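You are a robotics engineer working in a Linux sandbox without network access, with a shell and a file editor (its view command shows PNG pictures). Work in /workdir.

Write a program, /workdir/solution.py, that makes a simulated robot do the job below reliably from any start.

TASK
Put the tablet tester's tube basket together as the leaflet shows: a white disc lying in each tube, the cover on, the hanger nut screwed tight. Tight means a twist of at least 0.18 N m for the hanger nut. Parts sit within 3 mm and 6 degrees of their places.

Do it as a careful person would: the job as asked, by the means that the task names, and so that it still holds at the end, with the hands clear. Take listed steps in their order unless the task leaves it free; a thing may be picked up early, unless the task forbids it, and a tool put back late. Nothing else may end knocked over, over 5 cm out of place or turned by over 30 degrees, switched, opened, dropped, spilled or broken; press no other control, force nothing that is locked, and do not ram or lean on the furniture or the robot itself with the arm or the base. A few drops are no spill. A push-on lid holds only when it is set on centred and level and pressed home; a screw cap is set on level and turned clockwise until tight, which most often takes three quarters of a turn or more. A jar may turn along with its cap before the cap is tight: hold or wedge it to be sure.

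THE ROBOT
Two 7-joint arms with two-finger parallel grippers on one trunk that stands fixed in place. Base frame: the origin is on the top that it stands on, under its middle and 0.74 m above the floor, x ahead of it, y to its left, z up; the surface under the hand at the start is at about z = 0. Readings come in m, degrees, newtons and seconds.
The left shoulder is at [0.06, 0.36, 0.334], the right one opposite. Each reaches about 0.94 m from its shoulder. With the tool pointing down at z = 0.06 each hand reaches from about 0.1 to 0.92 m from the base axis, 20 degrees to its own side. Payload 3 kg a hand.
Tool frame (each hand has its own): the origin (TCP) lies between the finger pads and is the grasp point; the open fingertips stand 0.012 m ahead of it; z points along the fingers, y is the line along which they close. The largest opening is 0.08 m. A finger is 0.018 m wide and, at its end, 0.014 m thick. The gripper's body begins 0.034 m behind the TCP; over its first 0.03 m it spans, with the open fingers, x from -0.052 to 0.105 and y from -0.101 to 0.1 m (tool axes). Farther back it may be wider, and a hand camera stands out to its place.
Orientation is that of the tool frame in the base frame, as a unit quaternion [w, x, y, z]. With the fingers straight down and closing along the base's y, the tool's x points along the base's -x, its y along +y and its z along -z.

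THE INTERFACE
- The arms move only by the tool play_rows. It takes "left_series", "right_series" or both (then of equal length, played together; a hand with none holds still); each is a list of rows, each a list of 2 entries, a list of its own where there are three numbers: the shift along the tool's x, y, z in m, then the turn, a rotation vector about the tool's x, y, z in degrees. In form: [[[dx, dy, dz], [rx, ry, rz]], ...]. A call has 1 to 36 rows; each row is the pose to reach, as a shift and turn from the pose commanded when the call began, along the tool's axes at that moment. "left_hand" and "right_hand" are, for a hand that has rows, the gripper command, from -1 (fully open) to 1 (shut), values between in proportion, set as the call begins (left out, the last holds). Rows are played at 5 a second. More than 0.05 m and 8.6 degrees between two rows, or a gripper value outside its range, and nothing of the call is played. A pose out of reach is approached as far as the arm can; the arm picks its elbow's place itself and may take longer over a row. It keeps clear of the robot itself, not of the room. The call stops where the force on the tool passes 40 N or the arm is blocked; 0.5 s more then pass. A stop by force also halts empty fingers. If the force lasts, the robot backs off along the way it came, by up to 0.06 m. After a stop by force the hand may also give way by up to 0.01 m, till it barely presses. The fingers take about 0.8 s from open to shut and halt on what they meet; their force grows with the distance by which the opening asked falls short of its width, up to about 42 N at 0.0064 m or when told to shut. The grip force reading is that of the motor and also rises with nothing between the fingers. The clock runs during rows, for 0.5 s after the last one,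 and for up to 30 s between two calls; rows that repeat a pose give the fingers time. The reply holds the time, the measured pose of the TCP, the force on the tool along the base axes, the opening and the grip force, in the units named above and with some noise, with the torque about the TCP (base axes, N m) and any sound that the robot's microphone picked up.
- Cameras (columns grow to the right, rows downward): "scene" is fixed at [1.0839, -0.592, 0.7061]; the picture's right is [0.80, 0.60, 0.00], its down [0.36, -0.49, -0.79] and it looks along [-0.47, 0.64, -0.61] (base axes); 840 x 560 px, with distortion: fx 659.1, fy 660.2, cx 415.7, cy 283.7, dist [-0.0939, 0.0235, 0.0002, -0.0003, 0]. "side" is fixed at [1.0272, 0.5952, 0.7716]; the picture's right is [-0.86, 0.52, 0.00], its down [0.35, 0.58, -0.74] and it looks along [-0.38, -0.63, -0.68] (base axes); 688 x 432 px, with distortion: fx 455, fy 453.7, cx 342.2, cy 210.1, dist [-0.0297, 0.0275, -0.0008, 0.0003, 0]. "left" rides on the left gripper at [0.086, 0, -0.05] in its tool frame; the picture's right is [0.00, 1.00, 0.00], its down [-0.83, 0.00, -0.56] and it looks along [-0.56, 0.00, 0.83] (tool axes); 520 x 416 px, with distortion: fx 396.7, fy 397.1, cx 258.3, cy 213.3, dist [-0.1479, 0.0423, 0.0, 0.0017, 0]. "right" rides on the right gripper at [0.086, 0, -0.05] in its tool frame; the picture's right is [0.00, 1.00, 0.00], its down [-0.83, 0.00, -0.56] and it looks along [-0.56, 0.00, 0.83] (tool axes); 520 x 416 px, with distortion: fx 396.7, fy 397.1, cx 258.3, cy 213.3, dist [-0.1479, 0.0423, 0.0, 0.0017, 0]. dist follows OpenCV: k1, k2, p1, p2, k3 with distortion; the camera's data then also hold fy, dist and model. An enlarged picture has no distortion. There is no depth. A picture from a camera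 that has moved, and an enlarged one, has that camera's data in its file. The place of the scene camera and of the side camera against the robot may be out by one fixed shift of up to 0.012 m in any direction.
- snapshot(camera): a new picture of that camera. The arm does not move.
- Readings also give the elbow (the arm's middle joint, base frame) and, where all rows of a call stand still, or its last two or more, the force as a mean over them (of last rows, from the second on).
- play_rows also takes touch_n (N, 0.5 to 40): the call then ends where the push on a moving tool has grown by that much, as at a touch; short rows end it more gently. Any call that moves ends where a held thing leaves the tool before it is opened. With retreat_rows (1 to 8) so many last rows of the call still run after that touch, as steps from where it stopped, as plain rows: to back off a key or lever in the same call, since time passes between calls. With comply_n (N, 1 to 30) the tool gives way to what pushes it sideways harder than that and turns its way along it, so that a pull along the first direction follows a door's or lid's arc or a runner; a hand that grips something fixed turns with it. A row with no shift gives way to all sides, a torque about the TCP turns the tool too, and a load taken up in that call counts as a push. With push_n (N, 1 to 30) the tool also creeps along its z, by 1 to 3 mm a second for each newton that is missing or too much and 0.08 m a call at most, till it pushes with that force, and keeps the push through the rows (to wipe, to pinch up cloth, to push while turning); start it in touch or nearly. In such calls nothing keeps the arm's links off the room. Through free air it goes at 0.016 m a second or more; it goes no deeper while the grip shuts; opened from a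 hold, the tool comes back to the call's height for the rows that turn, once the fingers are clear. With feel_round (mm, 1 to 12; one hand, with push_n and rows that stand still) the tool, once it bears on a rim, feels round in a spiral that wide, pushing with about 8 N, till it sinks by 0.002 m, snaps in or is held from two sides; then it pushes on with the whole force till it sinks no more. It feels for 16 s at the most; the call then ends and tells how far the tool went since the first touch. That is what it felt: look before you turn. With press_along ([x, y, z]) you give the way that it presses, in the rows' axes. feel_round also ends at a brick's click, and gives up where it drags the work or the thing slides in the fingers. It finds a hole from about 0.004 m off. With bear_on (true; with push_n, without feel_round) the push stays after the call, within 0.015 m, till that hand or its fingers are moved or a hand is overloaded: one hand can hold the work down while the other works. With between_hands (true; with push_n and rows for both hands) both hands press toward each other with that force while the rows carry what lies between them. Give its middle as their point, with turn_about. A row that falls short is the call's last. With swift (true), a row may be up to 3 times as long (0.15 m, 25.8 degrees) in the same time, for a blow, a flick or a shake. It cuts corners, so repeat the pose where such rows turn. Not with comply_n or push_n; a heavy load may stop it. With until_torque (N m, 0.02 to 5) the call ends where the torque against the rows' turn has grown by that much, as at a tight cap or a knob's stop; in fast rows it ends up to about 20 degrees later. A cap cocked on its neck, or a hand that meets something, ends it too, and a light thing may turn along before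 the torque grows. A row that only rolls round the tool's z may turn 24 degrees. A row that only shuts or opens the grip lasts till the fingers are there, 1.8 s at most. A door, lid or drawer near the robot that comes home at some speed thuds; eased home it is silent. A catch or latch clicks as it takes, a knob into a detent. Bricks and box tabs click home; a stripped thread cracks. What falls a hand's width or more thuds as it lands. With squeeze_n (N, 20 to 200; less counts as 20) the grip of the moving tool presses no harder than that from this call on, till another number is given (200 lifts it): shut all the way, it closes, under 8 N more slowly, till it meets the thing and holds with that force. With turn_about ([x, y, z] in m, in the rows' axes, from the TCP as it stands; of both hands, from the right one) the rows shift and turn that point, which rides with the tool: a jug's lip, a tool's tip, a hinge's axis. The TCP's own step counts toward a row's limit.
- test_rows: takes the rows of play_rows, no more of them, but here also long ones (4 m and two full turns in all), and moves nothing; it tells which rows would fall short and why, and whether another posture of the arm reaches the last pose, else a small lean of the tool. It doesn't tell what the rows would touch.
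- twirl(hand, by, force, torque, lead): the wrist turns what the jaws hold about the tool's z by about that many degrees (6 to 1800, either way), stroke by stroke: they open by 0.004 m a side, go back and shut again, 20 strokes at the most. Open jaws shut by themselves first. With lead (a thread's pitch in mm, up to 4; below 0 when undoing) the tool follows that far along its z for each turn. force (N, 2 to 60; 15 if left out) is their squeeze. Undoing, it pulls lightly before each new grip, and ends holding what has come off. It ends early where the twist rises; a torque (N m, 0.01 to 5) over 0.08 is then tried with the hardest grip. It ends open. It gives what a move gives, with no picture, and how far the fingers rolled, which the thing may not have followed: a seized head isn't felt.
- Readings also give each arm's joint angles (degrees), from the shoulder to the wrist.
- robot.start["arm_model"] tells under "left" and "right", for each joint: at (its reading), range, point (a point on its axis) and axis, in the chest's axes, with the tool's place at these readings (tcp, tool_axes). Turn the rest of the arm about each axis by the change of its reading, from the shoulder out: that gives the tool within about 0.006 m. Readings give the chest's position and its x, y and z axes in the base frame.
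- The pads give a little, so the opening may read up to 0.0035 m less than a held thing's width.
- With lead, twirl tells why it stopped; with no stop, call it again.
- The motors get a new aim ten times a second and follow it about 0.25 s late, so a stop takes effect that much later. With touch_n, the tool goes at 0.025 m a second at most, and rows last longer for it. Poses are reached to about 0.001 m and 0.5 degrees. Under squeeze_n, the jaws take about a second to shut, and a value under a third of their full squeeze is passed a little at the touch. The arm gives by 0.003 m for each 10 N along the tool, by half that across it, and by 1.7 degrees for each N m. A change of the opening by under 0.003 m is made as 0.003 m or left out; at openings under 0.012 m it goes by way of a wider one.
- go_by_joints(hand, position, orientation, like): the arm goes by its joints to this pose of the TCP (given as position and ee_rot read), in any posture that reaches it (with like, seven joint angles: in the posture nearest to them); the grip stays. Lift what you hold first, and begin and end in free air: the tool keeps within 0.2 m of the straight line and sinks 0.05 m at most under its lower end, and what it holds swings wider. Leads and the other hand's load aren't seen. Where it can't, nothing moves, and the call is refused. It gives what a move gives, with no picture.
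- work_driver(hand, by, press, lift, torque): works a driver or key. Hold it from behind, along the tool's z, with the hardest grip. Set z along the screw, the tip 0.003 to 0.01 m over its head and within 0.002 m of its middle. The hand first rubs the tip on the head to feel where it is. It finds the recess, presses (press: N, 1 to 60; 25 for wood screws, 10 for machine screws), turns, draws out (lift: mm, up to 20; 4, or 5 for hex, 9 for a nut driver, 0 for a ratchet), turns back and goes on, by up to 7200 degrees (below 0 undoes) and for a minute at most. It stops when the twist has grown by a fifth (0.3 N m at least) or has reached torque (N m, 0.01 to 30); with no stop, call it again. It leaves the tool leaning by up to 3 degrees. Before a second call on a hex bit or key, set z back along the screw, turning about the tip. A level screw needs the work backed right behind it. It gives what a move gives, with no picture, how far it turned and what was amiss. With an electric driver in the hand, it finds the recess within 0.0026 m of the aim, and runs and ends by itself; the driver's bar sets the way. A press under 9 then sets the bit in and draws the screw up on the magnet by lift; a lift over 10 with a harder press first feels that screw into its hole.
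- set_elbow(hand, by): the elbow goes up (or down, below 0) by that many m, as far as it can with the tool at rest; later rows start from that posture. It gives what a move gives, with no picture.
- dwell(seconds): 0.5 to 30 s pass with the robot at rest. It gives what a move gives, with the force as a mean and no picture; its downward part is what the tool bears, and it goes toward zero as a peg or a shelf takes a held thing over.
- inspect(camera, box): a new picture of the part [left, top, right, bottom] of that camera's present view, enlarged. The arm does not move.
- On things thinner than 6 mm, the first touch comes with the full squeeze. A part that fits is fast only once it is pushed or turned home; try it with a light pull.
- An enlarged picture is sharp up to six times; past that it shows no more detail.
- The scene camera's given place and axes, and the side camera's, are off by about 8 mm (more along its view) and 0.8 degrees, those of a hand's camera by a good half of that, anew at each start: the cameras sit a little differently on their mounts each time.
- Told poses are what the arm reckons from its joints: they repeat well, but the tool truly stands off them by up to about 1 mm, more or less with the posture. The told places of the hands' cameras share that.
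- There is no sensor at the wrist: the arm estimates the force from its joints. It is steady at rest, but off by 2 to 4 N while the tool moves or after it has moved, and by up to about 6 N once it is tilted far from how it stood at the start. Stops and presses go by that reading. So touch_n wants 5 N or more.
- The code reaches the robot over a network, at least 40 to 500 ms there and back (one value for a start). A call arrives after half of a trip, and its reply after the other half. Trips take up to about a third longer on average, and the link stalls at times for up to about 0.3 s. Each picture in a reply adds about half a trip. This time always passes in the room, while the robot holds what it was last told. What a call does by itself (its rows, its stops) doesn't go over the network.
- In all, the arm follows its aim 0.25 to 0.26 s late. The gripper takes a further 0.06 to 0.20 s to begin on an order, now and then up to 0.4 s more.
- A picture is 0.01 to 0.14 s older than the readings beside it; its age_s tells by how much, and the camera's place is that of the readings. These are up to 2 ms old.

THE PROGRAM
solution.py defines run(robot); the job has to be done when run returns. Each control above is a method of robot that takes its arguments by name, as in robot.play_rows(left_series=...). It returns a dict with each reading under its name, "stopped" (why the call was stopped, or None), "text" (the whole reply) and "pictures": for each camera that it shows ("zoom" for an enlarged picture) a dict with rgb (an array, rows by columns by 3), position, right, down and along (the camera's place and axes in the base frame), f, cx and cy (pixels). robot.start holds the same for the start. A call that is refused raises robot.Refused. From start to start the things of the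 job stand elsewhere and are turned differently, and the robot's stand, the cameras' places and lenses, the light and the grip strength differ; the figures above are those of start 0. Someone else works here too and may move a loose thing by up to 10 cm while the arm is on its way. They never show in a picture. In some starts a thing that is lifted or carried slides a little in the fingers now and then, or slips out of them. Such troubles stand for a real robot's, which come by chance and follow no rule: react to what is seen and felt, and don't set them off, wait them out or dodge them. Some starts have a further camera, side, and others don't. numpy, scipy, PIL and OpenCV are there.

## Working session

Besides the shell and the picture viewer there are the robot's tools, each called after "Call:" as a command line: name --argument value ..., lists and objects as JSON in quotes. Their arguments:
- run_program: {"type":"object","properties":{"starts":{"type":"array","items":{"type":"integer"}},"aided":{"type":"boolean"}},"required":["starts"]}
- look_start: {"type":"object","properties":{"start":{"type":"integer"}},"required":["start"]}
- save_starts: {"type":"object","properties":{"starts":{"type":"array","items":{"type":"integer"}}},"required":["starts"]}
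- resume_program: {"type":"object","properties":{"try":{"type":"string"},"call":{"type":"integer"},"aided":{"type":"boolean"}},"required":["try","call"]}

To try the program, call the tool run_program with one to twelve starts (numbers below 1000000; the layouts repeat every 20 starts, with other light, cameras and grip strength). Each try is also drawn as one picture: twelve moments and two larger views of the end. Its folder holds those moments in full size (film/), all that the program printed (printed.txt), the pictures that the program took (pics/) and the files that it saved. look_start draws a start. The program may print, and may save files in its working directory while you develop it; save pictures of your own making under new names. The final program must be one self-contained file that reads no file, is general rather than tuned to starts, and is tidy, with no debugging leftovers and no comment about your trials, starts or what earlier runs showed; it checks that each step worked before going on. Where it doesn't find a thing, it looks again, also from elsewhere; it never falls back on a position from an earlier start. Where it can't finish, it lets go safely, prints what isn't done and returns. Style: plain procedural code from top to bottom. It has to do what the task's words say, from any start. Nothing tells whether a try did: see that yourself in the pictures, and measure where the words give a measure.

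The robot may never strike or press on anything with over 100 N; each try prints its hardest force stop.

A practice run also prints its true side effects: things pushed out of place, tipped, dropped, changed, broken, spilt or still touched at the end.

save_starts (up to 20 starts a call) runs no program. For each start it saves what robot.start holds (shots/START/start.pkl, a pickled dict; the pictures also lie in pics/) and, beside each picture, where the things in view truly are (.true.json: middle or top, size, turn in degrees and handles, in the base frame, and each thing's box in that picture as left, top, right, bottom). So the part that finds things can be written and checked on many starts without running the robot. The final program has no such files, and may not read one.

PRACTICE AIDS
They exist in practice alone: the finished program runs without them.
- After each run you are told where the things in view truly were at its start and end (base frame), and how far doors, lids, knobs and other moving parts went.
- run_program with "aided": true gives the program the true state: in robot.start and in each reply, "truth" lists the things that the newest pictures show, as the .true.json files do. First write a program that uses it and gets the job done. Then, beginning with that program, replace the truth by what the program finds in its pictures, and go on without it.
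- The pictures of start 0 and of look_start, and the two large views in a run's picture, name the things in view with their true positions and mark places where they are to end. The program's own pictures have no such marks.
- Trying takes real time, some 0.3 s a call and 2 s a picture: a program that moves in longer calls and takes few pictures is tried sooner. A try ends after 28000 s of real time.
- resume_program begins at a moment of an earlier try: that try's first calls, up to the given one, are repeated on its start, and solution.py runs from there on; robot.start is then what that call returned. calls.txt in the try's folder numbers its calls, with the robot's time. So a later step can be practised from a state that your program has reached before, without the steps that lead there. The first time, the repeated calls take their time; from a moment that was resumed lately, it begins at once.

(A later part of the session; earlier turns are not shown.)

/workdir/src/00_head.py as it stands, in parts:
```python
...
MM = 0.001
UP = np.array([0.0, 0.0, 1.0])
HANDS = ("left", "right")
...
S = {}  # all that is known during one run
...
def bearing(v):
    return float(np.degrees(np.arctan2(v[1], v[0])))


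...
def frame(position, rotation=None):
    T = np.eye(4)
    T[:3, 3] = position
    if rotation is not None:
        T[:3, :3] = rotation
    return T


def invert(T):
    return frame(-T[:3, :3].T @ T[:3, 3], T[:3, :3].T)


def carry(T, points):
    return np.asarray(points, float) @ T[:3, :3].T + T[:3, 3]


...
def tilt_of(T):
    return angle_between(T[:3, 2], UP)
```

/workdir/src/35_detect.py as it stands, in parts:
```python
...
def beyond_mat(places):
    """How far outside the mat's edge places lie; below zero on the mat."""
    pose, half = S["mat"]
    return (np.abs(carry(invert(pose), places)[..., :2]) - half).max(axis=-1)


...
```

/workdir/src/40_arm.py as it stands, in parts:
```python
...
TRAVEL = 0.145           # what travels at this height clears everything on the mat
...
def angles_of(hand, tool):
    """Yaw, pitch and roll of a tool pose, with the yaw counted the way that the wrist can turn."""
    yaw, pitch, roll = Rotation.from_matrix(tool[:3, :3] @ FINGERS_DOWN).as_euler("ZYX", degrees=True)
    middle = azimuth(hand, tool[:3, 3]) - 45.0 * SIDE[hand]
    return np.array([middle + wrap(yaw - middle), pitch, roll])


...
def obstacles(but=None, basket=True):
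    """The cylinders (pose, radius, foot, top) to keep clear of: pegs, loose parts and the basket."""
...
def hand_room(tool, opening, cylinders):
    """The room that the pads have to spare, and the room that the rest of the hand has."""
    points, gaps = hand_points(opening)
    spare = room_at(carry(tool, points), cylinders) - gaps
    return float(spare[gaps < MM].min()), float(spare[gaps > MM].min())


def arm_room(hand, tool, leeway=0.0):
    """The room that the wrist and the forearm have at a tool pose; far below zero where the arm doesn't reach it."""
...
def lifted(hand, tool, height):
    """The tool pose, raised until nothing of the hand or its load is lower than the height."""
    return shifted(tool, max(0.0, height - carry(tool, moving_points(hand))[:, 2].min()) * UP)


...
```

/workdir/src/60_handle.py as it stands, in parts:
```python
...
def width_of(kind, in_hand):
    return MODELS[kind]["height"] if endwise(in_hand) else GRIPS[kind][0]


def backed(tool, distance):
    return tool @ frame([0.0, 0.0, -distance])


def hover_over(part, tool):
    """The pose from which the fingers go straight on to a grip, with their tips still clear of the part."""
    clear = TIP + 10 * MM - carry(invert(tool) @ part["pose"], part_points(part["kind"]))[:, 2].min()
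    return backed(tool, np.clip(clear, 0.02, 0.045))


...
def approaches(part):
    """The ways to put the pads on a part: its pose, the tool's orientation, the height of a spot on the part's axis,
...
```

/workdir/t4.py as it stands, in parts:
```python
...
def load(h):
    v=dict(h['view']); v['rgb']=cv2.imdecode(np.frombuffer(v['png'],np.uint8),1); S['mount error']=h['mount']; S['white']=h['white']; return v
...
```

View /workdir/v/dry216.png

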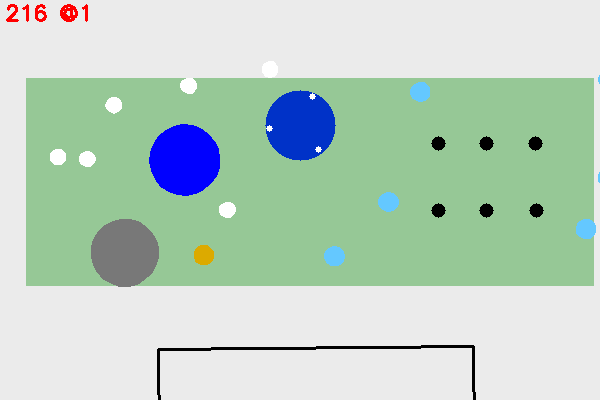

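```bash
cd /workdir && cat > t35.py <<'EOF'
from dv import *
np.set_printoptions(precision=1,suppress=True,linewidth=200)
st=pickle.load(open(f'v/dry216.pkl','rb')); S.clear(); S.update(st)
part=max(S['parts'],key=lambda p:p['pose'][0,3]); print(part['kind'],part['pose'][:3,3]*1e3,tilt_of(part['pose']),beyond_mat(part['pose'][:3,3])*1e3,S['basket'][:3,3]*1e3,bearing(S['mat'][0][:3,0]))
for hand in HANDS:
    for pose,rot,h,ac,al in approaches(part):
        tool=frame(carry(pose,h*UP)-rot@[ac*MM,0,al*MM],rot); cyl=obstacles(but=part); op=width_of(part['kind'],invert(tool)@part['pose'])+8*MM
        pr=np.min([hand_room(backed(tool,b),op,cyl) for b in (0,.012,.03)],axis=0)
        if pr[0]>-0.001: print(hand,angles_of(hand,tool),pr*1e3,[round(arm_room(hand,t)*1e3) for t in (tool,hover_over(part,tool),lifted(hand,hover_over(part,tool),TRAVEL+.07))])
EOF
python3 t35.py
```

```text
disc [734.8  77.7   0. ] 0.0 11.770986586510656 [660.6  37.    9. ] 0.0
left [-180.    0.    0.] [ 2.  -2.7] [51, 70, 226]
left [-180.   15.    0.] [ 2.2 -7.1] [51, 68, 236]
left [-180.  -24.    0.] [-0.1 16. ] [-1000, -1000, -1000]
left [-180.   30.    0.] [  1.2 -10.9] [48, 61, 210]
left [-180.   42.    0.] [  0.5 -10.4] [49, 68, 190]
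left [-165.   15.    0.] [-1.  -7.5] [50, 67, 236]
left [-15. -15.   0.] [-1.  -9.6] [51, 68, 239]
left [0. 0. 0.] [ 2.  -4.2] [51, 70, 226]
left [  0. -15.   0.] [ 2.2 -9.9] [51, 68, 236]
left [  0. -24.   0.] [  1.6 -10.8] [54, 73, 223]
left [ 0. 30.  0.] [ 1.2 15. ] [-1000, -1000, -1000]
left [ 0. 42.  0.] [ 0.5 12.9] [-1000, -1000, -1000]
left [ 15. -15.  -0.] [-1.  -4.9] [50, 67, 236]
left [-195.   15.    0.] [-1.  -9.6] [51, 68, 239]
right [180.   0.   0.] [ 2.  -2.7] [-1000, -1000, -1000]
right [180.  15.   0.] [ 2.2 -7.1] [32, 52, 186]
right [180. -24.   0.] [-0.1 16. ] [-1000, -1000, -1000]
right [180.  30.   0.] [  1.2 -10.9] [19, 28, 202]
right [180.  42.   0.] [  0.5 -10.4] [0, 8, 178]
right [195.  15.   0.] [-1.  -7.5] [31, 50, 192]
right [-15. -15.   0.] [-1.  -9.6] [35, 54, 176]
right [0. 0. 0.] [ 2.  -4.2] [-1000, -1000, -1000]
right [  0. -15.   0.] [ 2.2 -9.9] [32, 52, 186]
right [  0. -24.   0.] [  1.6 -10.8] [30, 49, 203]
right [ 0. 30.  0.] [ 1.2 15. ] [-1000, -1000, -1000]
right [ 0. 42.  0.] [ 0.5 12.9] [-1000, -1000, -1000]
right [ 15. -15.  -0.] [-1.  -4.9] [31, 50, 192]
right [165.  15.   0.] [-1.  -9.6] [34, 54, 176]
```

```bash
cd /workdir && cp -r src src_bak_0900 && cat build.py && python3 build.py final && sed -n 100,480p solution.py
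```

```text
"""python3 build.py [final]: joins src/NN_*.py into solution.py"""
import glob,re,sys
src=''.join(open(f).read() for f in sorted(glob.glob('src/[0-9]*.py')))
if 'final' in sys.argv:
    src=''.join(l for l in src.splitlines(True) if not l.rstrip().endswith('# dev'))
    src=re.sub(r'return keep\((.*)\)\n',r'return \1\n',src)
else:
    src+=open('src/dev_tail.py').read()
    for f in sys.argv[1:]: src+='\n'+open(f).read()
compile(src,'solution.py','exec'); open('solution.py','w').write(src); print(len(src.splitlines()),'lines')
2216 lines


# ---------------------------------------------------------------- the parts

MAT_TOP = 9.0 * MM
LEAFLET = (0.42, 0.297, 25.0)                            # its width, its height and how far it leans back
WALL_END, WALL_GAP = 0.40, 0.235                         # a partition: the x at which it ends, its distance from the mat
RING = 31.0 * MM * heading(60.0 * np.arange(6))          # the tubes' places round the post
RODS = 41.0 * MM * heading(90.0 + 120.0 * np.arange(3))
AXIS = np.zeros((1, 3))
SCATTER = np.r_[AXIS, 5 * MM * heading(60.0 * np.arange(6)), 10 * MM * heading(30.0 * np.arange(12))]
HOLES = np.r_[AXIS, 6.0 * MM * heading(90.0 * np.arange(4))]  # through a disc
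ROUNDING = 1.2 * MM                                      # the radius of the nut's edges


def circles(centres, z, r, rule):
    """Circular edges, given in mm. The rule tells from where the edge shows: see edge_shows."""
    return [(c[0], c[1], z * MM, r * MM, rule) for c in centres]


def pillars(centres, z0, z1, r):
    return [(c[0], c[1], z0 * MM, z1 * MM, r * MM) for c in centres]


def solid(centres, z0, z1, r, holes=(), hole_r=0.0):
    return [(c[0], c[1], z0 * MM, z1 * MM, r * MM, holes, hole_r * MM) for c in centres]


# Each model stands on z = 0 of its own frame: circular edges, pillars whose sides show, and solids that hide edges.
MODELS = {
    "base": dict(
        circles=circles(RING, 11.75, 13.2, "near lip") + circles(RING, 6.0, 13.33, "far foot")
        + circles(AXIS, 12.25, 47.0, "far top") + circles(AXIS, 108.0, 2.0, "top") + circles(RODS, 66.0, 0.75, "top"),
        pillars=pillars(AXIS, 20.0, 106.0, 2.96) + pillars(RODS, 20.0, 61.0, 1.95),
        solids=solid(AXIS, 6.0, 11.5, 46.5, RING, 13.7) + solid(AXIS, 12.0, 106.0, 2.8) + solid(RODS, 12.0, 63.0, 1.8),
        height=108.0 * MM, radius=47.0 * MM),
    "plate": dict(
        circles=circles(RING, 4.9, 13.2, "near lip") + circles(RING, 0.4, 13.35, "far foot")
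        + circles(AXIS, 5.25, 46.95, "far top") + circles(AXIS, 0.5, 46.8, "near foot")
        + circles(AXIS, 19.7, 11.0, "near top") + circles(AXIS, 19.3, 3.35, "near lip")
        + circles(RODS, 4.9, 2.37, "near lip"),
        pillars=pillars(AXIS, 7.0, 19.0, 11.0),
        solids=solid(AXIS, 0.5, 4.8, 46.3, RING, 13.7) + solid(AXIS, 6.0, 19.2, 10.6, AXIS, 4.5),
        height=20.0 * MM, radius=47.0 * MM),
    "cover": dict(
        circles=circles(AXIS, 1.45, 45.0, "top") + circles(AXIS, 14.1, 9.0, "far top") + circles(AXIS, 14.5, 3.32, "top"),
        pillars=pillars(AXIS, 3.0, 13.0, 8.95),
        solids=solid(AXIS, 2.0, 13.8, 8.6, AXIS, 4.0),
        height=14.5 * MM, radius=45.0 * MM),
    "spacer": dict(
        circles=circles(AXIS, 35.5, 7.97, "top rim") + circles(AXIS, 34.7, 3.35, "near lip")
        + circles(AXIS, 0.6, 7.97, "foot rim"),
        pillars=pillars(AXIS, 1.0, 35.0, 7.97), solids=[], height=36.0 * MM, radius=8.0 * MM),
    "tube": dict(
        circles=circles(AXIS, 77.2, 12.87, "top rim") + circles(AXIS, 77.2, 10.9, "top")
        + circles(AXIS, 0.3, 12.87, "foot rim") + circles(AXIS, 0.3, 10.9, "underside"),
        pillars=pillars(AXIS, 2.0, 75.5, 12.87), solids=[], height=77.5 * MM, radius=12.9 * MM),
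    "disc": dict(
        circles=circles(AXIS, 9.0, 10.35, "top rim") + circles(AXIS, 0.5, 10.35, "foot rim"),
        pillars=pillars(AXIS, 1.0, 8.5, 10.35), solids=[], height=9.5 * MM, radius=10.35 * MM),
    "nut": dict(
        circles=circles(AXIS, 12.7, 11.6, "top outline") + circles(AXIS, 1.25, 11.6, "foot outline"),
        pillars=pillars(AXIS, 1.5, 12.5, 12.95) + pillars(AXIS, 20.0, 25.5, 3.0),
        solids=solid(AXIS, 0.6, 13.3, 11.9) + solid(AXIS, 13.0, 18.0, 6.0) + solid(AXIS, 18.0, 28.0, 2.2)
        + solid(AXIS, 29.0, 43.0, 5.5),
        height=44.0 * MM, radius=12.9 * MM, brass=True),
}
TUBE_MOUTH = dict(MODELS["tube"], circles=MODELS["tube"]["circles"][:2], pillars=[])
DISC_FACE = dict(MODELS["disc"], pillars=[], circles=circles(HOLES, 9.5, 0.85, "top") + circles(AXIS, 9.5, 9.8, "top")
                 + circles(AXIS, 0.55, 10.35, "near foot"))
STEPS = ([("spacer", 0), ("plate", 0)] + [(kind, k) for kind in ("tube", "disc") for k in range(6)]
         + [("cover", 0), ("nut", 0)])
SEAT_HEIGHTS = {"spacer": 13.0, "plate": 49.0, "tube": 6.0, "disc": 6.0, "cover": 83.5, "nut": 98.0}


def has(kind):
    """Whether a part of this kind is on the basket."""
    return (kind, 0) in S["fitted"]


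def seat_of(kind, number):
    """A part's place in the base's frame."""
    return frame(SEAT_HEIGHTS[kind] * MM * UP + (RING[number] if kind in ("tube", "disc") else 0.0))


def basket_model():
    """The edges of the base with all that has been put on it, but for the parts that lie too deep to show well."""
    whole = dict(circles=[], pillars=[], solids=[])
    for kind, seat in [("base", np.eye(4))] + [(kind, seat_of(kind, number)) for kind, number in S["fitted"]]:
        x, y, z = seat[:3, 3]
        model = MODELS[kind]
        if kind not in ("disc", "spacer"):
            whole["circles"] += [(a + x, b + y, c + z, *rest) for a, b, c, *rest in model["circles"]]
            whole["pillars"] += [(a + x, b + y, c + z, d + z, r) for a, b, c, d, r in model["pillars"]]
            whole["solids"] += [(a + x, b + y, c + z, d + z, *rest) for a, b, c, d, *rest in model["solids"]]
        if kind == "spacer":
            whole["solids"] += solid(AXIS, 13.0, 49.0, 8.3)
        if kind == "cover":
            whole["solids"] += solid(AXIS, 83.0, 84.0, 44.3)
    return whole


# ---------------------------------------------------------------- pictures

def axes_of(picture):
    u, _, vt = np.linalg.svd(np.c_[picture["right"], picture["down"], picture["along"]])
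    return u @ vt


def make_view(hand, picture):
    """A picture with the told poses of the tool and its camera. The camera's axes are told more finely than the tool's."""
    tool = S["tool"][hand] = frame(S["tool"][hand][:3, 3], axes_of(picture) @ S["mount"][hand][:3, :3].T)
    return dict(hand=hand, rgb=picture["rgb"], tool=tool, told=tool @ S["mount"][hand], opening=opening_of(hand),
                focal=np.array([picture["f"], picture.get("fy", picture["f"])]),
                centre=np.array([picture["cx"], picture["cy"]]), dist=np.array(picture.get("dist", np.zeros(5))))


def camera_of(view):
    return view["told"] @ S["mount error"][view["hand"]]


def project(view, points, camera=None):
    """Pixels and depths of points given in the base frame."""
    camera = camera_of(view) if camera is None else camera
    local = (points - camera[:3, 3]) @ camera[:3, :3]
    depth = np.maximum(local[..., 2], 1e-3)
    x, y = local[..., 0] / depth, local[..., 1] / depth
    k1, k2, p1, p2, _ = view["dist"]
    r2 = np.minimum(x * x + y * y, 1.5)
    gain = 1 + k1 * r2 + k2 * r2 * r2
    bent = np.stack([x * gain + 2 * p1 * x * y + p2 * (r2 + 2 * x * x),
                     y * gain + p1 * (r2 + 2 * y * y) + 2 * p2 * x * y], axis=-1)
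    return bent * view["focal"] + view["centre"], depth


def in_picture(view, pixels, margin=2):
    rows, columns = view["rgb"].shape[:2]
    return ((pixels[..., 0] > margin) & (pixels[..., 0] < columns - 1 - margin)
            & (pixels[..., 1] > margin) & (pixels[..., 1] < rows - 1 - margin))


def sample(image, pixels):
    """The image's values at the pixels, whatever the shape of their array."""
    flat = pixels.reshape(-1, 2).astype(np.float32)
    count = len(flat)
    flat = np.concatenate([flat, np.zeros((-count % 512, 2), np.float32)]).reshape(-1, 512, 2)
    values = cv2.remap(image, flat, None, cv2.INTER_LINEAR, borderMode=cv2.BORDER_REPLICATE)
    return values.reshape((-1,) + image.shape[2:])[:count].reshape(pixels.shape[:-1] + image.shape[2:])


def colours_of(view):
    """The picture without its colour cast, scaled so that the bare table comes out near 1 in each channel."""
    return view["rgb"].astype(np.float32) / S["white"][view["hand"]].astype(np.float32)


def edge_image(view, blur, brass):
    """Brightness and two colour differences. For brass, whose glints mislead, only how yellow the picture is."""
    if view.get("edge style") != (blur, brass):
        layers = cv2.transform(colours_of(view), np.float32([[0.33, 0.34, 0.33], [1, -1, 0], [-0.5, -0.5, 1]]))
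        if brass:
            layers = cv2.merge([np.clip(-layers[..., 2] / (2 * layers[..., 0] + 0.1), -0.05, 0.17)] * 3)
        view["edges"], view["edge style"] = cv2.GaussianBlur(layers, (0, 0), blur), (blur, brass)
    return view["edges"]


def behind_fingers(view, points):
    """Which points the fingers hide, or nearly hide, from the camera."""
    to_tool = invert(view["tool"])
    eye, ends = carry(to_tool, camera_of(view)[:3, 3]), carry(to_tool, points)
    way = ends - eye
    way[np.abs(way) < 1e-9] = 1e-9
    hidden = np.zeros(len(points), bool)
    for side in (-1.0, 1.0):
        sides = np.sort(side * (view["opening"] / 2 + np.array([-1.0, 22.0]) * MM))
        a = (np.array([-10.5 * MM, sides[0], -40.0 * MM]) - eye) / way
        b = (np.array([10.5 * MM, sides[1], 12.0 * MM]) - eye) / way
        first, last = np.minimum(a, b).max(axis=1), np.maximum(a, b).min(axis=1)
        hidden |= (first < last) & (first < 1.01) & (last > 0)
    return hidden


# ---------------------------------------------------------------- fitting models to edges

def edge_shows(rule, rise, facing):
    """Whether a circular edge shows, from the view's parts along the axis (rise) and the outward radius (facing)."""
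    above, below, near, far = rise > 0.08, rise < -0.08, facing > 0.04, facing < -0.04
    return {"top": above, "underside": below, "top rim": above | near, "foot rim": below | near,
            "top outline": (rise > 0) != (facing > 0), "foot outline": (rise < 0) != (facing > 0),
            "far top": above & (facing < 0.04), "near top": above & near, "near foot": above & near,
            "near lip": above & (facing > -0.02), "far foot": above & far}[rule]


def hidden_by(solids, points, eye):
    """Which points lie behind one of the solids, all given in one part's frame."""
    way = eye - points
    way[np.abs(way[:, 2]) < 1e-9, 2] = 1e-9
    start = 0.7 * MM / np.linalg.norm(way, axis=1)
    hidden = np.zeros(len(points), bool)
    for x, y, z0, z1, r, holes, hole_r in solids:
        a, b = (z0 - points[:, 2]) / way[:, 2], (z1 - points[:, 2]) / way[:, 2]
        first, last = np.maximum(np.minimum(a, b), start), np.minimum(np.maximum(a, b), 1.0)
        flat = points[:, :2] - [x, y]
        nearest = -(flat * way[:, :2]).sum(axis=1) / np.maximum((way[:, :2] ** 2).sum(axis=1), 1e-12)
        for t in (first, last, np.minimum(np.maximum(nearest, first), last)):
            spot = flat + t[:, None] * way[:, :2]
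            inside = (first < last) & ((spot ** 2).sum(axis=1) < r * r)
            for hole in holes:
                inside &= ((spot - hole[:2]) ** 2).sum(axis=1) > hole_r ** 2
            hidden |= inside
    return hidden


def outline(model, eye, spacing):
    """Points and tangents of the edges that show from the eye, all in the part's frame."""
    points, tangents = [np.zeros((0, 3))], [np.zeros((0, 3))]
    for x, y, z, r, rule in model["circles"]:
        count = int(np.clip(2 * np.pi * r / spacing, 10, 90))
        outward = heading(360.0 * (np.arange(count) + 0.3) / count)
        spots = outward * r + [x, y, z]
        sight = unit(eye - spots)
        shows = edge_shows(rule, sight[:, 2], (sight * outward).sum(axis=1))
        along = np.cross(UP, outward)
        if rule.endswith("outline"):
            across = unit(np.cross(along, sight))
            bulge = outward + (UP if rule == "top outline" else -UP)
            spots = spots + ROUNDING * across * np.sign((across * bulge).sum(axis=1, keepdims=True))
        points.append(spots[shows])
        tangents.append(along[shows])
    for x, y, z0, z1, r in model["pillars"]:
        distance = np.hypot(eye[0] - x, eye[1] - y)
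        if distance < 1.5 * r:
            continue
        count = int(np.clip((z1 - z0) * distance / norm(eye - [x, y, z1]) / spacing, 1, 40))
        heights = z0 + (z1 - z0) * (np.arange(count) + 0.5) / count
        for side in (-1, 1):
            spot = r * heading(bearing(eye - [x, y, 0]) + side * np.degrees(np.arccos(r / distance))) + [x, y, 0]
            points.append(spot + heights[:, None] * UP)
            tangents.append(np.tile(side * UP, (count, 1)))
    points, tangents = np.concatenate(points), np.concatenate(tangents)
    shows = ~hidden_by(model["solids"], points, eye)
    if model.get("brass"):
        shows &= ~hidden_by(model["solids"], points, 2 * points - eye)
    return points[shows], tangents[shows]


def edges_in_view(model, pose, view, spacing, screens=()):
    """The outline's points that the picture can show, and their tangents, in the part's frame."""
    eye = camera_of(view)[:3, 3]
    points, tangents = outline(model, carry(invert(pose), eye), spacing)
    places = carry(pose, points)
    shows = in_picture(view, project(view, places)[0], 4) & ~behind_fingers(view, places)
    for solids, screen_pose in screens:
        to_screen = invert(screen_pose)
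        shows &= ~hidden_by(solids, carry(to_screen, places), carry(to_screen, eye))
    return points[shows], tangents[shows]


def find_edges(view, image, places, tangents, reach):
    """Search across each edge point. Gives the offset of the picture's edge (m, across the line of sight), the
    direction of that offset in the base frame, and the edge's contrast."""
    camera = camera_of(view)
    pixels = project(view, places, camera)[0]
    along = unit(project(view, places + 1e-4 * tangents, camera)[0] - pixels)
    across = np.c_[along[:, 1], -along[:, 0]]
    slope = np.stack([((project(view, places + 1e-4 * axis, camera)[0] - pixels) * across).sum(axis=1) / 1e-4
                      for axis in np.eye(3)], axis=1)
    scale = np.linalg.norm(slope, axis=1)
    span = max(reach * float(np.median(scale)), 1.5)
    step = max(0.5, span / 12)
    offsets = step * np.arange(-int(span / step) - 2, int(span / step) + 3)
    grid = (pixels[:, None, None] + offsets[None, :, None, None] * across[:, None, None]
            + np.array([-1.5, 0.0, 1.5])[None, None, :, None] * along[:, None, None])
    profile = sample(image, grid).mean(axis=2)
    contrast = np.linalg.norm(profile[:, 2:] - profile[:, :-2], axis=2) / (2 * step)
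    offsets = offsets[1:-1]
    peak = (contrast[:, 1:-1] >= contrast[:, :-2]) & (contrast[:, 1:-1] >= contrast[:, 2:])
    merit = peak * np.sqrt(contrast[:, 1:-1]) * np.exp(-0.7 * (offsets[1:-1] / span) ** 2)
    best, rows = merit.argmax(axis=1) + 1, np.arange(len(places))
    a, b, c = contrast[rows, best - 1], contrast[rows, best], contrast[rows, best + 1]
    found = offsets[best] + step * np.clip(0.5 * (a - c) / np.minimum(a - 2 * b + c, -1e-9), -1, 1)
    return found / scale, slope / scale[:, None], b * peak[rows, best - 1]


def edge_rows(model, pose, view, reach, screens=()):
    """One view's say on a pose: the edges' offsets, how each changes with a nudge of the part, their weights, and how
    far from the model each may lie and still count as borne out."""
    pixel = norm(camera_of(view)[:3, 3] - pose[:3, 3]) / view["focal"][0]
    points, tangents = edges_in_view(model, pose, view, max(1.2 * MM, 3 * pixel), screens)
    if len(points) < 6:
        return np.zeros(0), np.zeros((0, 6)), np.zeros(0), np.zeros(0)
    blur = round(float(np.clip(0.25 * reach / pixel, 0.9, 2.5)) * 2) / 2
    image, places = edge_image(view, blur, model.get("brass", False)), carry(pose, points)
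    offset, direction, contrast = find_edges(view, image, places, tangents @ pose[:3, :3].T, reach)
    weight = contrast ** 2 / (contrast ** 2 + (0.012 / blur ** 0.5) ** 2)
    change = np.c_[direction, np.cross(places - pose[:3, 3], direction)]
    return offset, change, weight, np.full(len(offset), 0.75 * max(reach, 0.9 * pixel))


def robust_step(offset, change, weight, leeway, belief, drift):
    """The step that best explains the offsets, with little regard for those that disagree with the rest.
    Also gives the share of the edges that agree with it."""
    step, spread = np.zeros(len(drift)), 0.6 * leeway
    for width in (2.0, 1.0, 0.7, 0.7):
        w = weight / (1 + ((offset - change @ step) / (width * spread)) ** 2) ** 2 / (3 * spread) ** 2
        step = np.linalg.solve(change.T @ (w[:, None] * change) + belief, change.T @ (w * offset) - belief @ drift)
    return step, float(np.mean(weight * (np.abs(offset - change @ step) < leeway)))


def stiffness(xy=1.0, z=1.0, tilt=1000.0, spin=1000.0):
    """The inverse variances of a pose that is expected to within these metres and degrees."""
    return np.diag(1.0 / np.array([xy, xy, z, np.radians(tilt), np.radians(tilt), np.radians(spin)]) ** 2)


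def fit(model, pose, views, reach, prior, screens=(), finest=0.35 * MM):
    """Fit the model's edges to the views, starting from a pose that is right to within reach.
    Gives the pose and the share of its edges that the pictures bear out."""
    start, support = pose, 0.0
    reaches = [reach]
    while reaches[-1] > finest:
        reaches.append(max(finest, reaches[-1] * 0.6))
    for reach in [reach] + reaches + [reaches[-1]]:
        rows = [np.concatenate(part) for part in zip(*(edge_rows(model, pose, view, reach, screens) for view in views))]
        if len(rows[0]) < 8:
            return pose, 0.0
        step, support = robust_step(*rows, prior, difference(pose, start))
        pose = nudged(pose, step)
    return pose, support


def rough_shift(pose, view):
    """The level shift that lays the base's blue top, with its six grey pockets, best onto a picture."""
    circle = heading(30.0 * np.arange(12) + 30.0)
    blue = np.r_[43 * MM * circle[::2], 24 * MM * circle[::2], 12 * MM * circle] + 13 * MM * UP
    other = np.r_[RING + 9 * MM * UP, 55 * MM * circle + 6 * MM * UP]
    steps = np.arange(-30.0, 30.1, 1.5) * MM
    shifts = np.stack(np.meshgrid(steps, steps, [0.0]), axis=-1).reshape(-1, 1, 3)
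    colours = cv2.GaussianBlur(colours_of(view), (0, 0), 6.0)
    bluish = (colours[..., 2] - colours[..., 1]) / (colours[..., 2] + 0.1)
    inside, around = (sample(bluish, project(view, carry(pose, spots) + shifts)[0]).mean(axis=1) for spots in (blue, other))
    return shifts[(inside - around).argmax(), 0]


def fit_mount(model, pose, views, reach, prior):
    """Find how the camera truly sits on its mount, from views of one part from several sides.
    Each view may be shifted a little on its own, as the told poses of the arm are not exact."""
    hand, count = views[0]["hand"], len(views)
    start, shifts, support = pose, np.array([rough_shift(pose, view) for view in views]), 0.0
    for reach in [max(0.35 * MM, reach * 0.6 ** k) for k in (0, 0, 1, 2, 3, 4, 5, 6, 7)]:
        rows = []
        for k, view in enumerate(views):
            seen, told = shifted(pose, shifts[k]), view["told"][:3, :3]
            offset, change, weight, leeway = edge_rows(model, seen, view, reach)
            lever = change[:, 3:] + np.cross(seen[:3, 3] - camera_of(view)[:3, 3], change[:, :3])
            own = np.zeros((len(offset), 3 * count))
            own[:, 3 * k:3 * k + 3] = change[:, :3]
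            rows.append((offset, np.c_[change, -change[:, :3] @ told, -lever @ told, own], weight, leeway))
        belief = np.diag(np.r_[np.diag(prior), np.diag(stiffness(5 * MM, 5 * MM, 0.6, 0.6)),
                               np.full(3 * count, (0.25 * MM) ** -2)])
        drift = np.r_[difference(pose, start), difference(S["mount error"][hand], np.eye(4)), shifts.ravel()]
        step, support = robust_step(*(np.concatenate(part) for part in zip(*rows)), belief, drift)
        pose, shifts = nudged(pose, step[:6]), shifts + step[12:].reshape(-1, 3)
        S["mount error"][hand] = nudged(S["mount error"][hand], step[6:12])
    return pose, support


# ---------------------------------------------------------------- finding things in the survey pictures

CELL = 1.5 * MM
PLAN_CORNER = np.array([0.15, -0.69])
PLAN_SHAPE = (480, 920)  # rows run along x, columns along y


def plan_place(row, column):
    return np.stack([PLAN_CORNER[0] + CELL * row, PLAN_CORNER[1] + CELL * column, 0.0 * row], axis=-1)


def plan_cells(places):
    """Places in the base frame as (column, row) in the plan."""
    return (np.asarray(places)[..., 1::-1] - PLAN_CORNER[::-1]) / CELL
```

```bash
cd /workdir && sed -n 480,830p solution.py; tail -n 10 dry_rand.txt
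```

```text
def table_colour(views):
    pixels = np.concatenate([view["rgb"][:300:3, ::3].reshape(-1, 3) for view in views]).astype(float)
    light = pixels.sum(axis=1)
    return np.median(pixels[light > np.percentile(light, 70)], axis=0)


def colour_layers(view):
    """How much each pixel looks like the mat or like each material, without the lens's distortion."""
    red, green, blue = cv2.split(cv2.GaussianBlur(colours_of(view), (0, 0), 0.8) + 0.01)
    light, reddish, bluish = (red + green + blue) / 3, np.log(red / green), np.log(blue / green)
    layers = dict(
        seen=np.ones_like(light), light=light + 3 * np.clip(bluish, -0.02, 0.05),
        green=(reddish < -0.25) & (bluish < 0.02) & (bluish > -0.2), blue=(bluish > 0.3) & (reddish < 0),
        brass=(bluish < -0.25) & (reddish > -0.3), dark=(light < 0.36) & (reddish > -0.25) & (np.abs(bluish) < 0.25),
        glass=(bluish > 0.02) & (bluish < 0.25) & (reddish < -0.02) & (reddish > -0.36) & (light > 0.38),
        pale=(bluish > 0.015) & (bluish < 0.25) & (reddish > -0.11) & (light > 0.45))
    in_the_way = [[[x, side * (view["opening"] / 2 + y), z] for x in (-0.012, 0.012) for y in (-0.002, 0.025)
                   for z in (-0.03, 0.013)] for side in (-1, 1)]
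    held = S["held"][view["hand"]]
    for corners in in_the_way + ([carry(held["in hand"], part_points(held["kind"]))] if held else []):
        pixels = project(view, carry(view["tool"], corners))[0].astype(np.int32)
        cv2.fillConvexPoly(layers["seen"], cv2.convexHull(pixels), 0)
    lens = np.array([[view["focal"][0], 0, view["centre"][0]], [0, view["focal"][1], view["centre"][1]], [0, 0, 1]])
    view["lens"] = cv2.getOptimalNewCameraMatrix(lens, view["dist"], light.shape[::-1], 1)[0]
    maps = cv2.initUndistortRectifyMap(lens, view["dist"], None, view["lens"], light.shape[::-1], cv2.CV_32FC1)
    view["layers"] = {name: cv2.remap((layer * layers["seen"]).astype(np.float32), *maps, cv2.INTER_LINEAR)
                      for name, layer in layers.items()}


def plan_of(views, name, *heights):
    """One colour layer of all views, laid onto level planes at these heights and averaged."""
    total, count = np.zeros(PLAN_SHAPE, np.float32), np.zeros(PLAN_SHAPE, np.float32)
    for view in views:
        for z in heights:
            cell_to_base = np.array([[0, CELL, PLAN_CORNER[0]], [CELL, 0, PLAN_CORNER[1]], [0, 0, z], [0, 0, 1]])
            warp = view["lens"] @ (invert(camera_of(view)) @ cell_to_base)[:3]
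            for sums, layer in ((total, name), (count, "seen")):
                sums += cv2.warpPerspective(view["layers"][layer], warp, PLAN_SHAPE[::-1],
                                            flags=cv2.INTER_LINEAR | cv2.WARP_INVERSE_MAP)
    return total / np.maximum(count, 0.5 * len(heights))


def ring_mean(plan, inner, outer):
    """The plan's mean over a ring round each cell; the radii are in mm."""
    steps = np.arange(-int(outer * MM / CELL), int(outer * MM / CELL) + 1) * CELL / MM
    radius = np.hypot(*np.meshgrid(steps, steps))
    kernel = ((radius >= inner) & (radius <= outer)).astype(np.float32)
    return cv2.filter2D(plan, -1, kernel / kernel.sum())


def peaks(score, least, apart, most):
    """The places of the best scores."""
    score, places = cv2.GaussianBlur(score.astype(np.float32), (0, 0), 1.0), []
    while len(places) < most and score.max() > least:
        row, column = np.unravel_index(score.argmax(), score.shape)
        places.append(plan_place(row, column))
        cv2.circle(score, (int(column), int(row)), int(apart / CELL), 0.0, -1)
    return places


def find_mat(views):
    """The mat's pose (at the middle of its top) and half its size, the wooden rim included."""
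    green = cv2.morphologyEx((plan_of(views, "green", MAT_TOP) > 0.5).astype(np.uint8), cv2.MORPH_OPEN, np.ones((5, 5)))
    outlines = cv2.findContours(green, cv2.RETR_EXTERNAL, cv2.CHAIN_APPROX_NONE)[0]
    if not outlines:
        raise Trouble("the mat is not in view")
    box = cv2.boxPoints(cv2.minAreaRect(max(outlines, key=cv2.contourArea)))
    corners = plan_place(box[:, 1], box[:, 0])
    sides = sorted([corners[1] - corners[0], corners[2] - corners[1]], key=norm)
    pose = frame(corners.mean(axis=0) + MAT_TOP * UP, turn(UP, wrap(bearing(sides[1]) - 90, 180)))
    return pose, np.array([norm(sides[0]), norm(sides[1])]) / 2 + 3.0 * MM


def beyond_mat(places):
    """How far outside the mat's edge places lie; below zero on the mat."""
    pose, half = S["mat"]
    return (np.abs(carry(invert(pose), places)[..., :2]) - half).max(axis=-1)


def ground(place):
    return MAT_TOP if beyond_mat(place) < 0 else 0.0


def find_table(views):
    """Which cells of the plan are table top near the mat. The table's far edge runs along the mat's."""
    pose, half = S["mat"]
    xs = half[0] + np.arange(0.012, 0.15, CELL)
    places = carry(pose, np.stack(np.broadcast_arrays(xs[:, None], np.linspace(-0.4, 0.4, 100), 0.0), axis=-1))
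    light = np.median(sample(plan_of(views, "light", 0.0), plan_cells(places)), axis=1)
    edge = xs[2 + np.abs(light[4:] - light[:-4]).argmax()]
    places = plan_place(*np.indices(PLAN_SHAPE))
    return (beyond_mat(places) < 0.16) & (carry(invert(pose), places)[..., 0] < edge) & (np.abs(places[..., 1]) < 0.58)


def find_leaflet(views):
    """The pose of the leaflet's board: at the middle of its lower edge, with x towards the mat."""
    light = plan_of(views, "light", 3 * MM)
    line = np.clip(cv2.GaussianBlur(light, (0, 0), 4.0) - cv2.GaussianBlur(light, (0, 0), 0.8), -0.08, 0.08)
    paper = plan_of(views, "pale", 10 * MM)
    xs, ys = np.arange(0.18, 0.48, CELL), np.arange(-0.4, 0.4, 4 * MM)
    length, best = int(LEAFLET[0] / (4 * MM)), (-1.0, None)
    for yaw in np.arange(-30.0, 30.1, 0.5):
        places = np.stack(np.broadcast_arrays(xs[:, None] - 0.33, ys[None, :], 0.0), axis=-1) @ turn(UP, yaw).T
        places[..., 0] += 0.33
        cells, back = plan_cells(places), plan_cells(places - 15 * MM * heading(yaw))
        front = plan_cells(places + 12 * MM * heading(yaw))
        merit = (5 * sample(line, cells) + sample(paper, back) - sample(paper, front)) * (beyond_mat(places) > 0.02)
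        merit = ndimage.uniform_filter1d(merit - 0.25, length, axis=1, mode="constant")
        if merit.max() > best[0]:
            best = (merit.max(), frame(places[np.unravel_index(merit.argmax(), merit.shape)], turn(UP, yaw)))
    return best[1]


def views_on(views, place, most=4):
    """The views that show a place best."""
    good = [view for view in views if in_picture(view, project(view, place)[0], 15)
            and not behind_fingers(view, place[None])[0]]
    return sorted(good, key=lambda view: angle_between(camera_of(view)[:3, 2], place - camera_of(view)[:3, 3]))[:most]


def middle_of(kind, pose):
    return carry(pose, [0.0, 0.0, 7 * MM if kind == "nut" else MODELS[kind]["height"] / 2])


def resting(kind, place, axis=UP, height=None):
    """The pose of a part whose middle is over the place, standing or lying on what is there."""
    back = middle_of(kind, np.eye(4))[2]
    if height is None:
        height = ground(place) + (back if axis[2] > 0.5 else MODELS[kind]["radius"])
    return frame(np.r_[place[:2], height] - back * axis, swing(UP, axis))


def level(pose, height):
    """The pose stood straight, with its foot at this height."""
    return frame(np.r_[pose[:2, 3], height], swing(pose[:3, 2], UP) @ pose[:3, :3])


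def propped_nut(place, way):
    """The pose of the nut when it has tipped over on to its ring, which lies flat in that direction."""
    return resting("nut", place, unit(way - 0.38 * UP), ground(place) + 14.2 * MM)


def one_end_up(kind, pose):
    """The poses of a lying part when one of its ends rests on something higher."""
    ends, across = carry(pose, [0 * UP, MODELS[kind]["height"] * UP]), np.cross(pose[:3, 2], UP)
    return [frame(end, turn(across, sign * degrees)) @ frame(-end) @ pose
            for end, sign in zip(ends, (1, -1)) for degrees in (6.0, 12.0, 18.0, 25.0)]


def resting_poses(kind, place):
    """The ways in which a part may rest at a place: standing, lying or leaning on the mat's edge."""
    poses = [resting(kind, place)]
    if abs(beyond_mat(place)) < 0.012:
        poses.append(shifted(poses[0], (MAT_TOP - 2 * ground(place)) * UP))
    if kind not in ("plate", "cover"):
        poses += [resting(kind, place, heading(yaw)) for yaw in range(0, 360 if kind == "nut" else 180, 30)]
    if kind == "nut":
        poses += [propped_nut(place, heading(yaw)) for yaw in range(0, 360, 30)]
    if kind in ("disc", "plate", "cover") and abs(beyond_mat(place)) < MODELS[kind]["radius"]:
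        outward = unit([beyond_mat(place + MM * axis) - beyond_mat(place - MM * axis) for axis in np.eye(3)])
        lean, height = {"disc": (42.0, 10 * MM), "plate": (10.0, 18 * MM), "cover": (11.0, 15 * MM)}[kind]
        poses.append(resting(kind, place, turn(np.cross(UP, outward), lean) @ UP, height))
    return poses


def spins_of(pose, views, height=7 * MM):
    """The pose of the base or the plate, turned so that its six holes match the picture, in both ways that can be."""
    spins = np.arange(0.0, 60.0, 2.0)
    spots = (RING[:, None] + 9 * MM * heading(45.0 * np.arange(8))).reshape(-1, 3) + height * UP
    blue = np.zeros(len(spins))
    for view in views:
        colours = colours_of(view)
        pixels = project(view, carry(pose, [spots @ turn(UP, spin).T for spin in spins]))[0]
        blue += sample(colours[..., 2] - colours[..., 1], pixels).mean(axis=1)
    return [spun(pose, spins[blue.argmin()] + more) for more in (0.0, 60.0)]


def best_fit(model, poses, views, reach, prior, finest=0.9 * MM, screens=()):
    return max((fit(model, pose, views, reach, prior, screens, finest) for pose in poses), key=lambda found: found[1])


def agreement(model, pose, views):
    """A pose's support in each view alone, averaged: the views differ a little on where the hand was."""
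    return np.mean([fit(model, pose, [view], 0.8 * MM, stiffness(0.6 * MM, 0.4 * MM, 0.5, 1.0))[1] for view in views])


def nut_poses(views, place):
    """How the nut may rest, from its brass outline: the body is the thickest part and the ring the farthest."""
    column, row = np.round(plan_cells(place)).astype(int)
    near = np.hypot(*(np.indices(PLAN_SHAPE) - np.array([row, column])[:, None, None])) < 48 * MM / CELL
    brass = near & (plan_of(views, "brass", ground(place) + 12 * MM) > 0.4) & (np.abs(beyond_mat(
        plan_place(*np.indices(PLAN_SHAPE)))) > 4 * MM)
    spots = plan_place(*np.nonzero(brass)) - place
    far = spots[np.linalg.norm(spots, axis=1) > 17 * MM]
    ways = [unit(far.mean(axis=0))] if len(far) else []
    return resting_poses("nut", place) + [pose for way in ways for pose in (resting("nut", place, way), propped_nut(place, way))]


def round_patches(plan, free):
    """The places where a colour covers a patch as wide as the basket."""
    return peaks((ring_mean(plan, 0, 46) + ring_mean(plan, 38, 46) - 2 * ring_mean(plan, 50, 58)) * free, 0.25, 0.07, 3)


def lying_along(kind, place, plan):
    """The pose of a lying part that follows a streak in the plan."""
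    ways, steps = heading(np.arange(0.0, 180.0, 5.0)), np.linspace(-0.46, 0.46, 19) * MODELS[kind]["height"]
    streak = sample(plan, plan_cells(place + ways[:, None] * steps[:, None])).mean(axis=1)
    return resting(kind, place, ways[streak.argmax()])


def guesses(views, kind, free):
    """For each likely place of a kind of part, the poses that it may have there."""
    if kind == "plate":
        for place in round_patches(plan_of(views, "blue", 17 * MM), free):
            yield [one for pose in resting_poses(kind, place) for one in spins_of(pose, views_on(views, place))]
    elif kind == "cover":
        for place in round_patches(plan_of(views, "pale", 10 * MM), free):
            yield resting_poses(kind, place)
    elif kind == "nut":
        for place in peaks(ring_mean(plan_of(views, "brass", 19 * MM), 0, 10) * free, 0.4, 0.05, 2):
            yield nut_poses(views, place)
    elif kind == "tube":
        glass = plan_of(views, "glass", 0.025, 0.04, 0.055, 0.07)
        for place in peaks(ring_mean(glass, 0, 12) * free, 0.25, 0.022, 14):
            yield [resting(kind, place + step) for step in np.r_[AXIS, 7 * MM * heading(60.0 * np.arange(6))]]
        glass = plan_of(views, "glass", 0.016)
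        for place in peaks(ring_mean(glass, 0, 38) * (ring_mean(glass, 0, 10) > 0.55) * free, 0.2, 0.04, 8):
            pose = lying_along(kind, place, ring_mean(glass, 0, 9))
            yield [pose] + one_end_up(kind, pose)
    elif kind == "spacer":
        top = MAT_TOP + 36 * MM
        light = plan_of(views, "light", top)
        score = (ring_mean(light, 4, 7.5) - ring_mean(light, 0, 3)) * ring_mean(plan_of(views, "pale", top), 4, 7.5)
        for place in peaks(score * free, 0.04, 0.02, 4):
            yield [resting(kind, place)]
        if S["surveys"] > 1:
            pale, inland = plan_of(views, "pale", 14 * MM), ring_mean(np.float32(S["table"]), 0, 18) > 0.98
            for place in peaks((ring_mean(pale, 0, 12) - 1.3 * ring_mean(pale, 23, 29)) * free * inland, 0.22, 0.03, 14):
                yield resting_poses(kind, place) + [lying_along(kind, place, ring_mean(pale, 0, 5))]
    else:
        light = np.where(beyond_mat(plan_place(*np.indices(PLAN_SHAPE))) < 0, plan_of(views, "light", 17 * MM),
                         plan_of(views, "light", 11 * MM))
        bumps = cv2.morphologyEx(light, cv2.MORPH_TOPHAT, np.ones((19, 19)))
        for place in peaks((ring_mean(bumps, 0, 8) - ring_mean(bumps, 14, 20)) * free, 0.05, 0.02, 12):
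            yield resting_poses(kind, place)


def footprint(kind, pose, margin):
    """The cells of the plan that a part covers."""
    model = MODELS[kind]
    ends = plan_cells(carry(pose, [[0, 0, 0], [0, 0, model["height"]]])).round().astype(int)
    return cv2.line(np.zeros(PLAN_SHAPE, np.uint8), *map(tuple, ends), 1, int(2 * (model["radius"] + margin) / CELL))


def doubts(kind, pose):
    """How many reasons there are to think that a part is not what it seems."""
    middle = middle_of(kind, pose)
    on_label = np.all(np.abs(carry(invert(S["label"]), middle)[:2]) < [0.02, 0.07])
    return (sum(other == kind and norm(place - middle) < 0.015 for other, place in S["mistaken"])
            + on_label * {"disc": 1, "spacer": 1 + 2 * (tilt_of(pose) > 45.0)}.get(kind, 0))


def find_parts(views, kinds, counts, free):
    """The parts of these kinds that the pictures bear out best. Their cells are taken off the free ones."""
    found, parts, prior = [], [], stiffness(6 * MM, 1.5 * MM, 3.0, 10.0)
    for kind in kinds:
        for poses in guesses(views, kind, free) if counts[kind] else []:
            near = views_on(views, middle_of(kind, poses[0]))
            pose, support = best_fit(MODELS[kind], poses, near, 4 * MM, prior) if near else (None, 0.0)
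            if support > 0.28:
                found.append(dict(kind=kind, pose=pose, support=support * 0.6 ** doubts(kind, pose)))
    for part in sorted(found, key=lambda part: -part["support"]):
        kind = part["kind"]
        column, row = plan_cells(middle_of(kind, part["pose"])).round().astype(int)
        if sum(other["kind"] == kind for other in parts) < counts[kind] and free[row, column]:
            parts.append(part)
            free &= footprint(kind, part["pose"], 3 * MM) == 0
    return parts


def find_basket(views):
    """Poses that the basket may have, the likeliest first. Each picture is fitted alone, as the cameras may not be
    calibrated yet, and what looks more like the loose guide plate goes last."""
    holes = 52 * MM if has("plate") else 7 * MM
    plan = plan_of(views, "blue", MAT_TOP + 10 * MM, MAT_TOP + holes)
    prior, found = stiffness(8 * MM, 1.5 * MM, 0.5, 10.0), []
    for place in round_patches(plan, open_table()):
        fits, merit = [], 0.0
        for view in views_on(views, place + holes * UP, 3):
            poses = spins_of(resting("base", place), [view], holes)
            fits.append(best_fit(basket_model(), poses, [view], 7 * MM, prior))
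            merit += fits[-1][1] - (0.0 if has("plate") else best_fit(MODELS["plate"], poses, [view], 7 * MM, prior)[1])
        if fits:
            found.append((merit / len(fits), max(fits, key=lambda one: one[1])[0]))
    return [level(pose, ground(pose[:3, 3])) for _, pose in sorted(found, key=lambda one: -one[0])]


def find_label(views):
    """The pose of the printed strip on the mat, whose letters can pass for edges of small parts."""
    pose, half = S["mat"]
    xs, ys = (np.arange(4 * MM - size, size - 4 * MM, CELL) for size in half)
    places = carry(pose, np.stack(np.broadcast_arrays(xs[:, None], ys[None, :], 0.0), axis=-1))
    light = sample(plan_of(views, "light", MAT_TOP), plan_cells(places))
    strip = ndimage.uniform_filter(light - cv2.morphologyEx(light, cv2.MORPH_OPEN, np.ones((31, 1))), (9, 75), mode="constant")
    return frame(places[np.unravel_index(strip.argmax(), strip.shape)], pose[:3, :3])


def find_wall():
    """The y of the partition, which runs along the table's right end."""
    pose, half = S["mat"]
    return pose[1, 3] - half[1] - WALL_GAP


def find_furniture(views):
    S["mat"] = find_mat(views)
    S["wall"] = find_wall()
    S["table"], S["leaflet"], S["label"] = find_table(views), find_leaflet(views), find_label(views)


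def open_table():
    """The cells of the plan where a part may lie."""
    behind = carry(invert(S["leaflet"]), plan_place(*np.indices(PLAN_SHAPE)))
    leaflet = (behind[..., 0] < 5 * MM) & (np.abs(behind[..., 1]) < LEAFLET[0] / 2 + 0.01 - 0.4 * behind[..., 0])
    return S["table"] & ~leaflet


def find_loose(views, counts):
    """The loose parts, so many of each kind at most, and the mat's pegs, which are as large as discs but black."""
    free = open_table() & (footprint("base", S["basket"], 3 * MM) == 0)
    parts = [part for kind in ("plate", "cover", "nut", "tube") for part in find_parts(views, [kind], counts, free)]
    on_mat = beyond_mat(plan_place(*np.indices(PLAN_SHAPE))) < -0.01
    pegs = peaks(ring_mean(plan_of(views, "dark", 17 * MM), 0, 8) * on_mat * free, 0.3, 0.03, 8)
    for peg in pegs:
        free &= footprint("disc", frame(peg), 3 * MM) == 0
    return parts + find_parts(views, ["spacer", "disc"], counts, free), pegs


# ---------------------------------------------------------------- the arms: reach, room and moves

TIP = 12.0 * MM          # how far the fingertips stand ahead of the TCP
TRAVEL = 0.145           # what travels at this height clears everything on the mat
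UNSEEN = 0.29            # until the table has been surveyed, all below this height counts as taken
NEAREST_WALL = -0.56     # and so does all to the right of this y, as far ahead as the partition goes
ARM_GIVE = 0.47 * MM     # how far the commanded pose lies beyond the tool for each newton of push
ARM_GAP = 10 * MM        # what the balls round the forearm keep from other things
LEAST_ARM_GAP = -20 * MM  # and where there is no other way, since they are that much wider than the arm
FINGERS_DOWN = np.diag([-1.0, 1.0, -1.0])


def posture(yaw, pitch=0.0, roll=0.0):
222 leaf=40 limit=9 q3=-32 sets=12 swivel=-16 wall=59 ok 44s nu~ di nu 
223 leaf=24 limit=18 q3=-48 sets=10 swivel=-34 wall=44 ok 35s nu~ di di nu 
224 leaf=14 limit=18 q3=-40 sets=9 swivel=-22 wall=59 ok 30s nu 
225 leaf=44 limit=19 q3=-46 sets=10 swivel=-30 wall=59 ok 27s nu 
226 leaf=20 limit=17 q3=-38 sets=6 swivel=-20 wall=45 ok 28s nu di 
227 leaf=18 limit=16 q3=-50 sets=11 swivel=-31 wall=59 ok 28s nu 
228 leaf=36 limit=13 q3=-35 sets=13 swivel=-17 wall=59 ok 36s nu~ nu 
229 leaf=36 limit=14 q3=-44 sets=9 swivel=-30 wall=59 ok 58s nu~ tu di nu 
230 leaf=12 limit=12 q3=-42 sets=15 swivel=-17 wall=59 ok 40s nu~ di di nu 
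231 leaf=9 limit=16 q3=-52 sets=16 swivel=-36 wall=59 ok 60s di di di tu nu 
```

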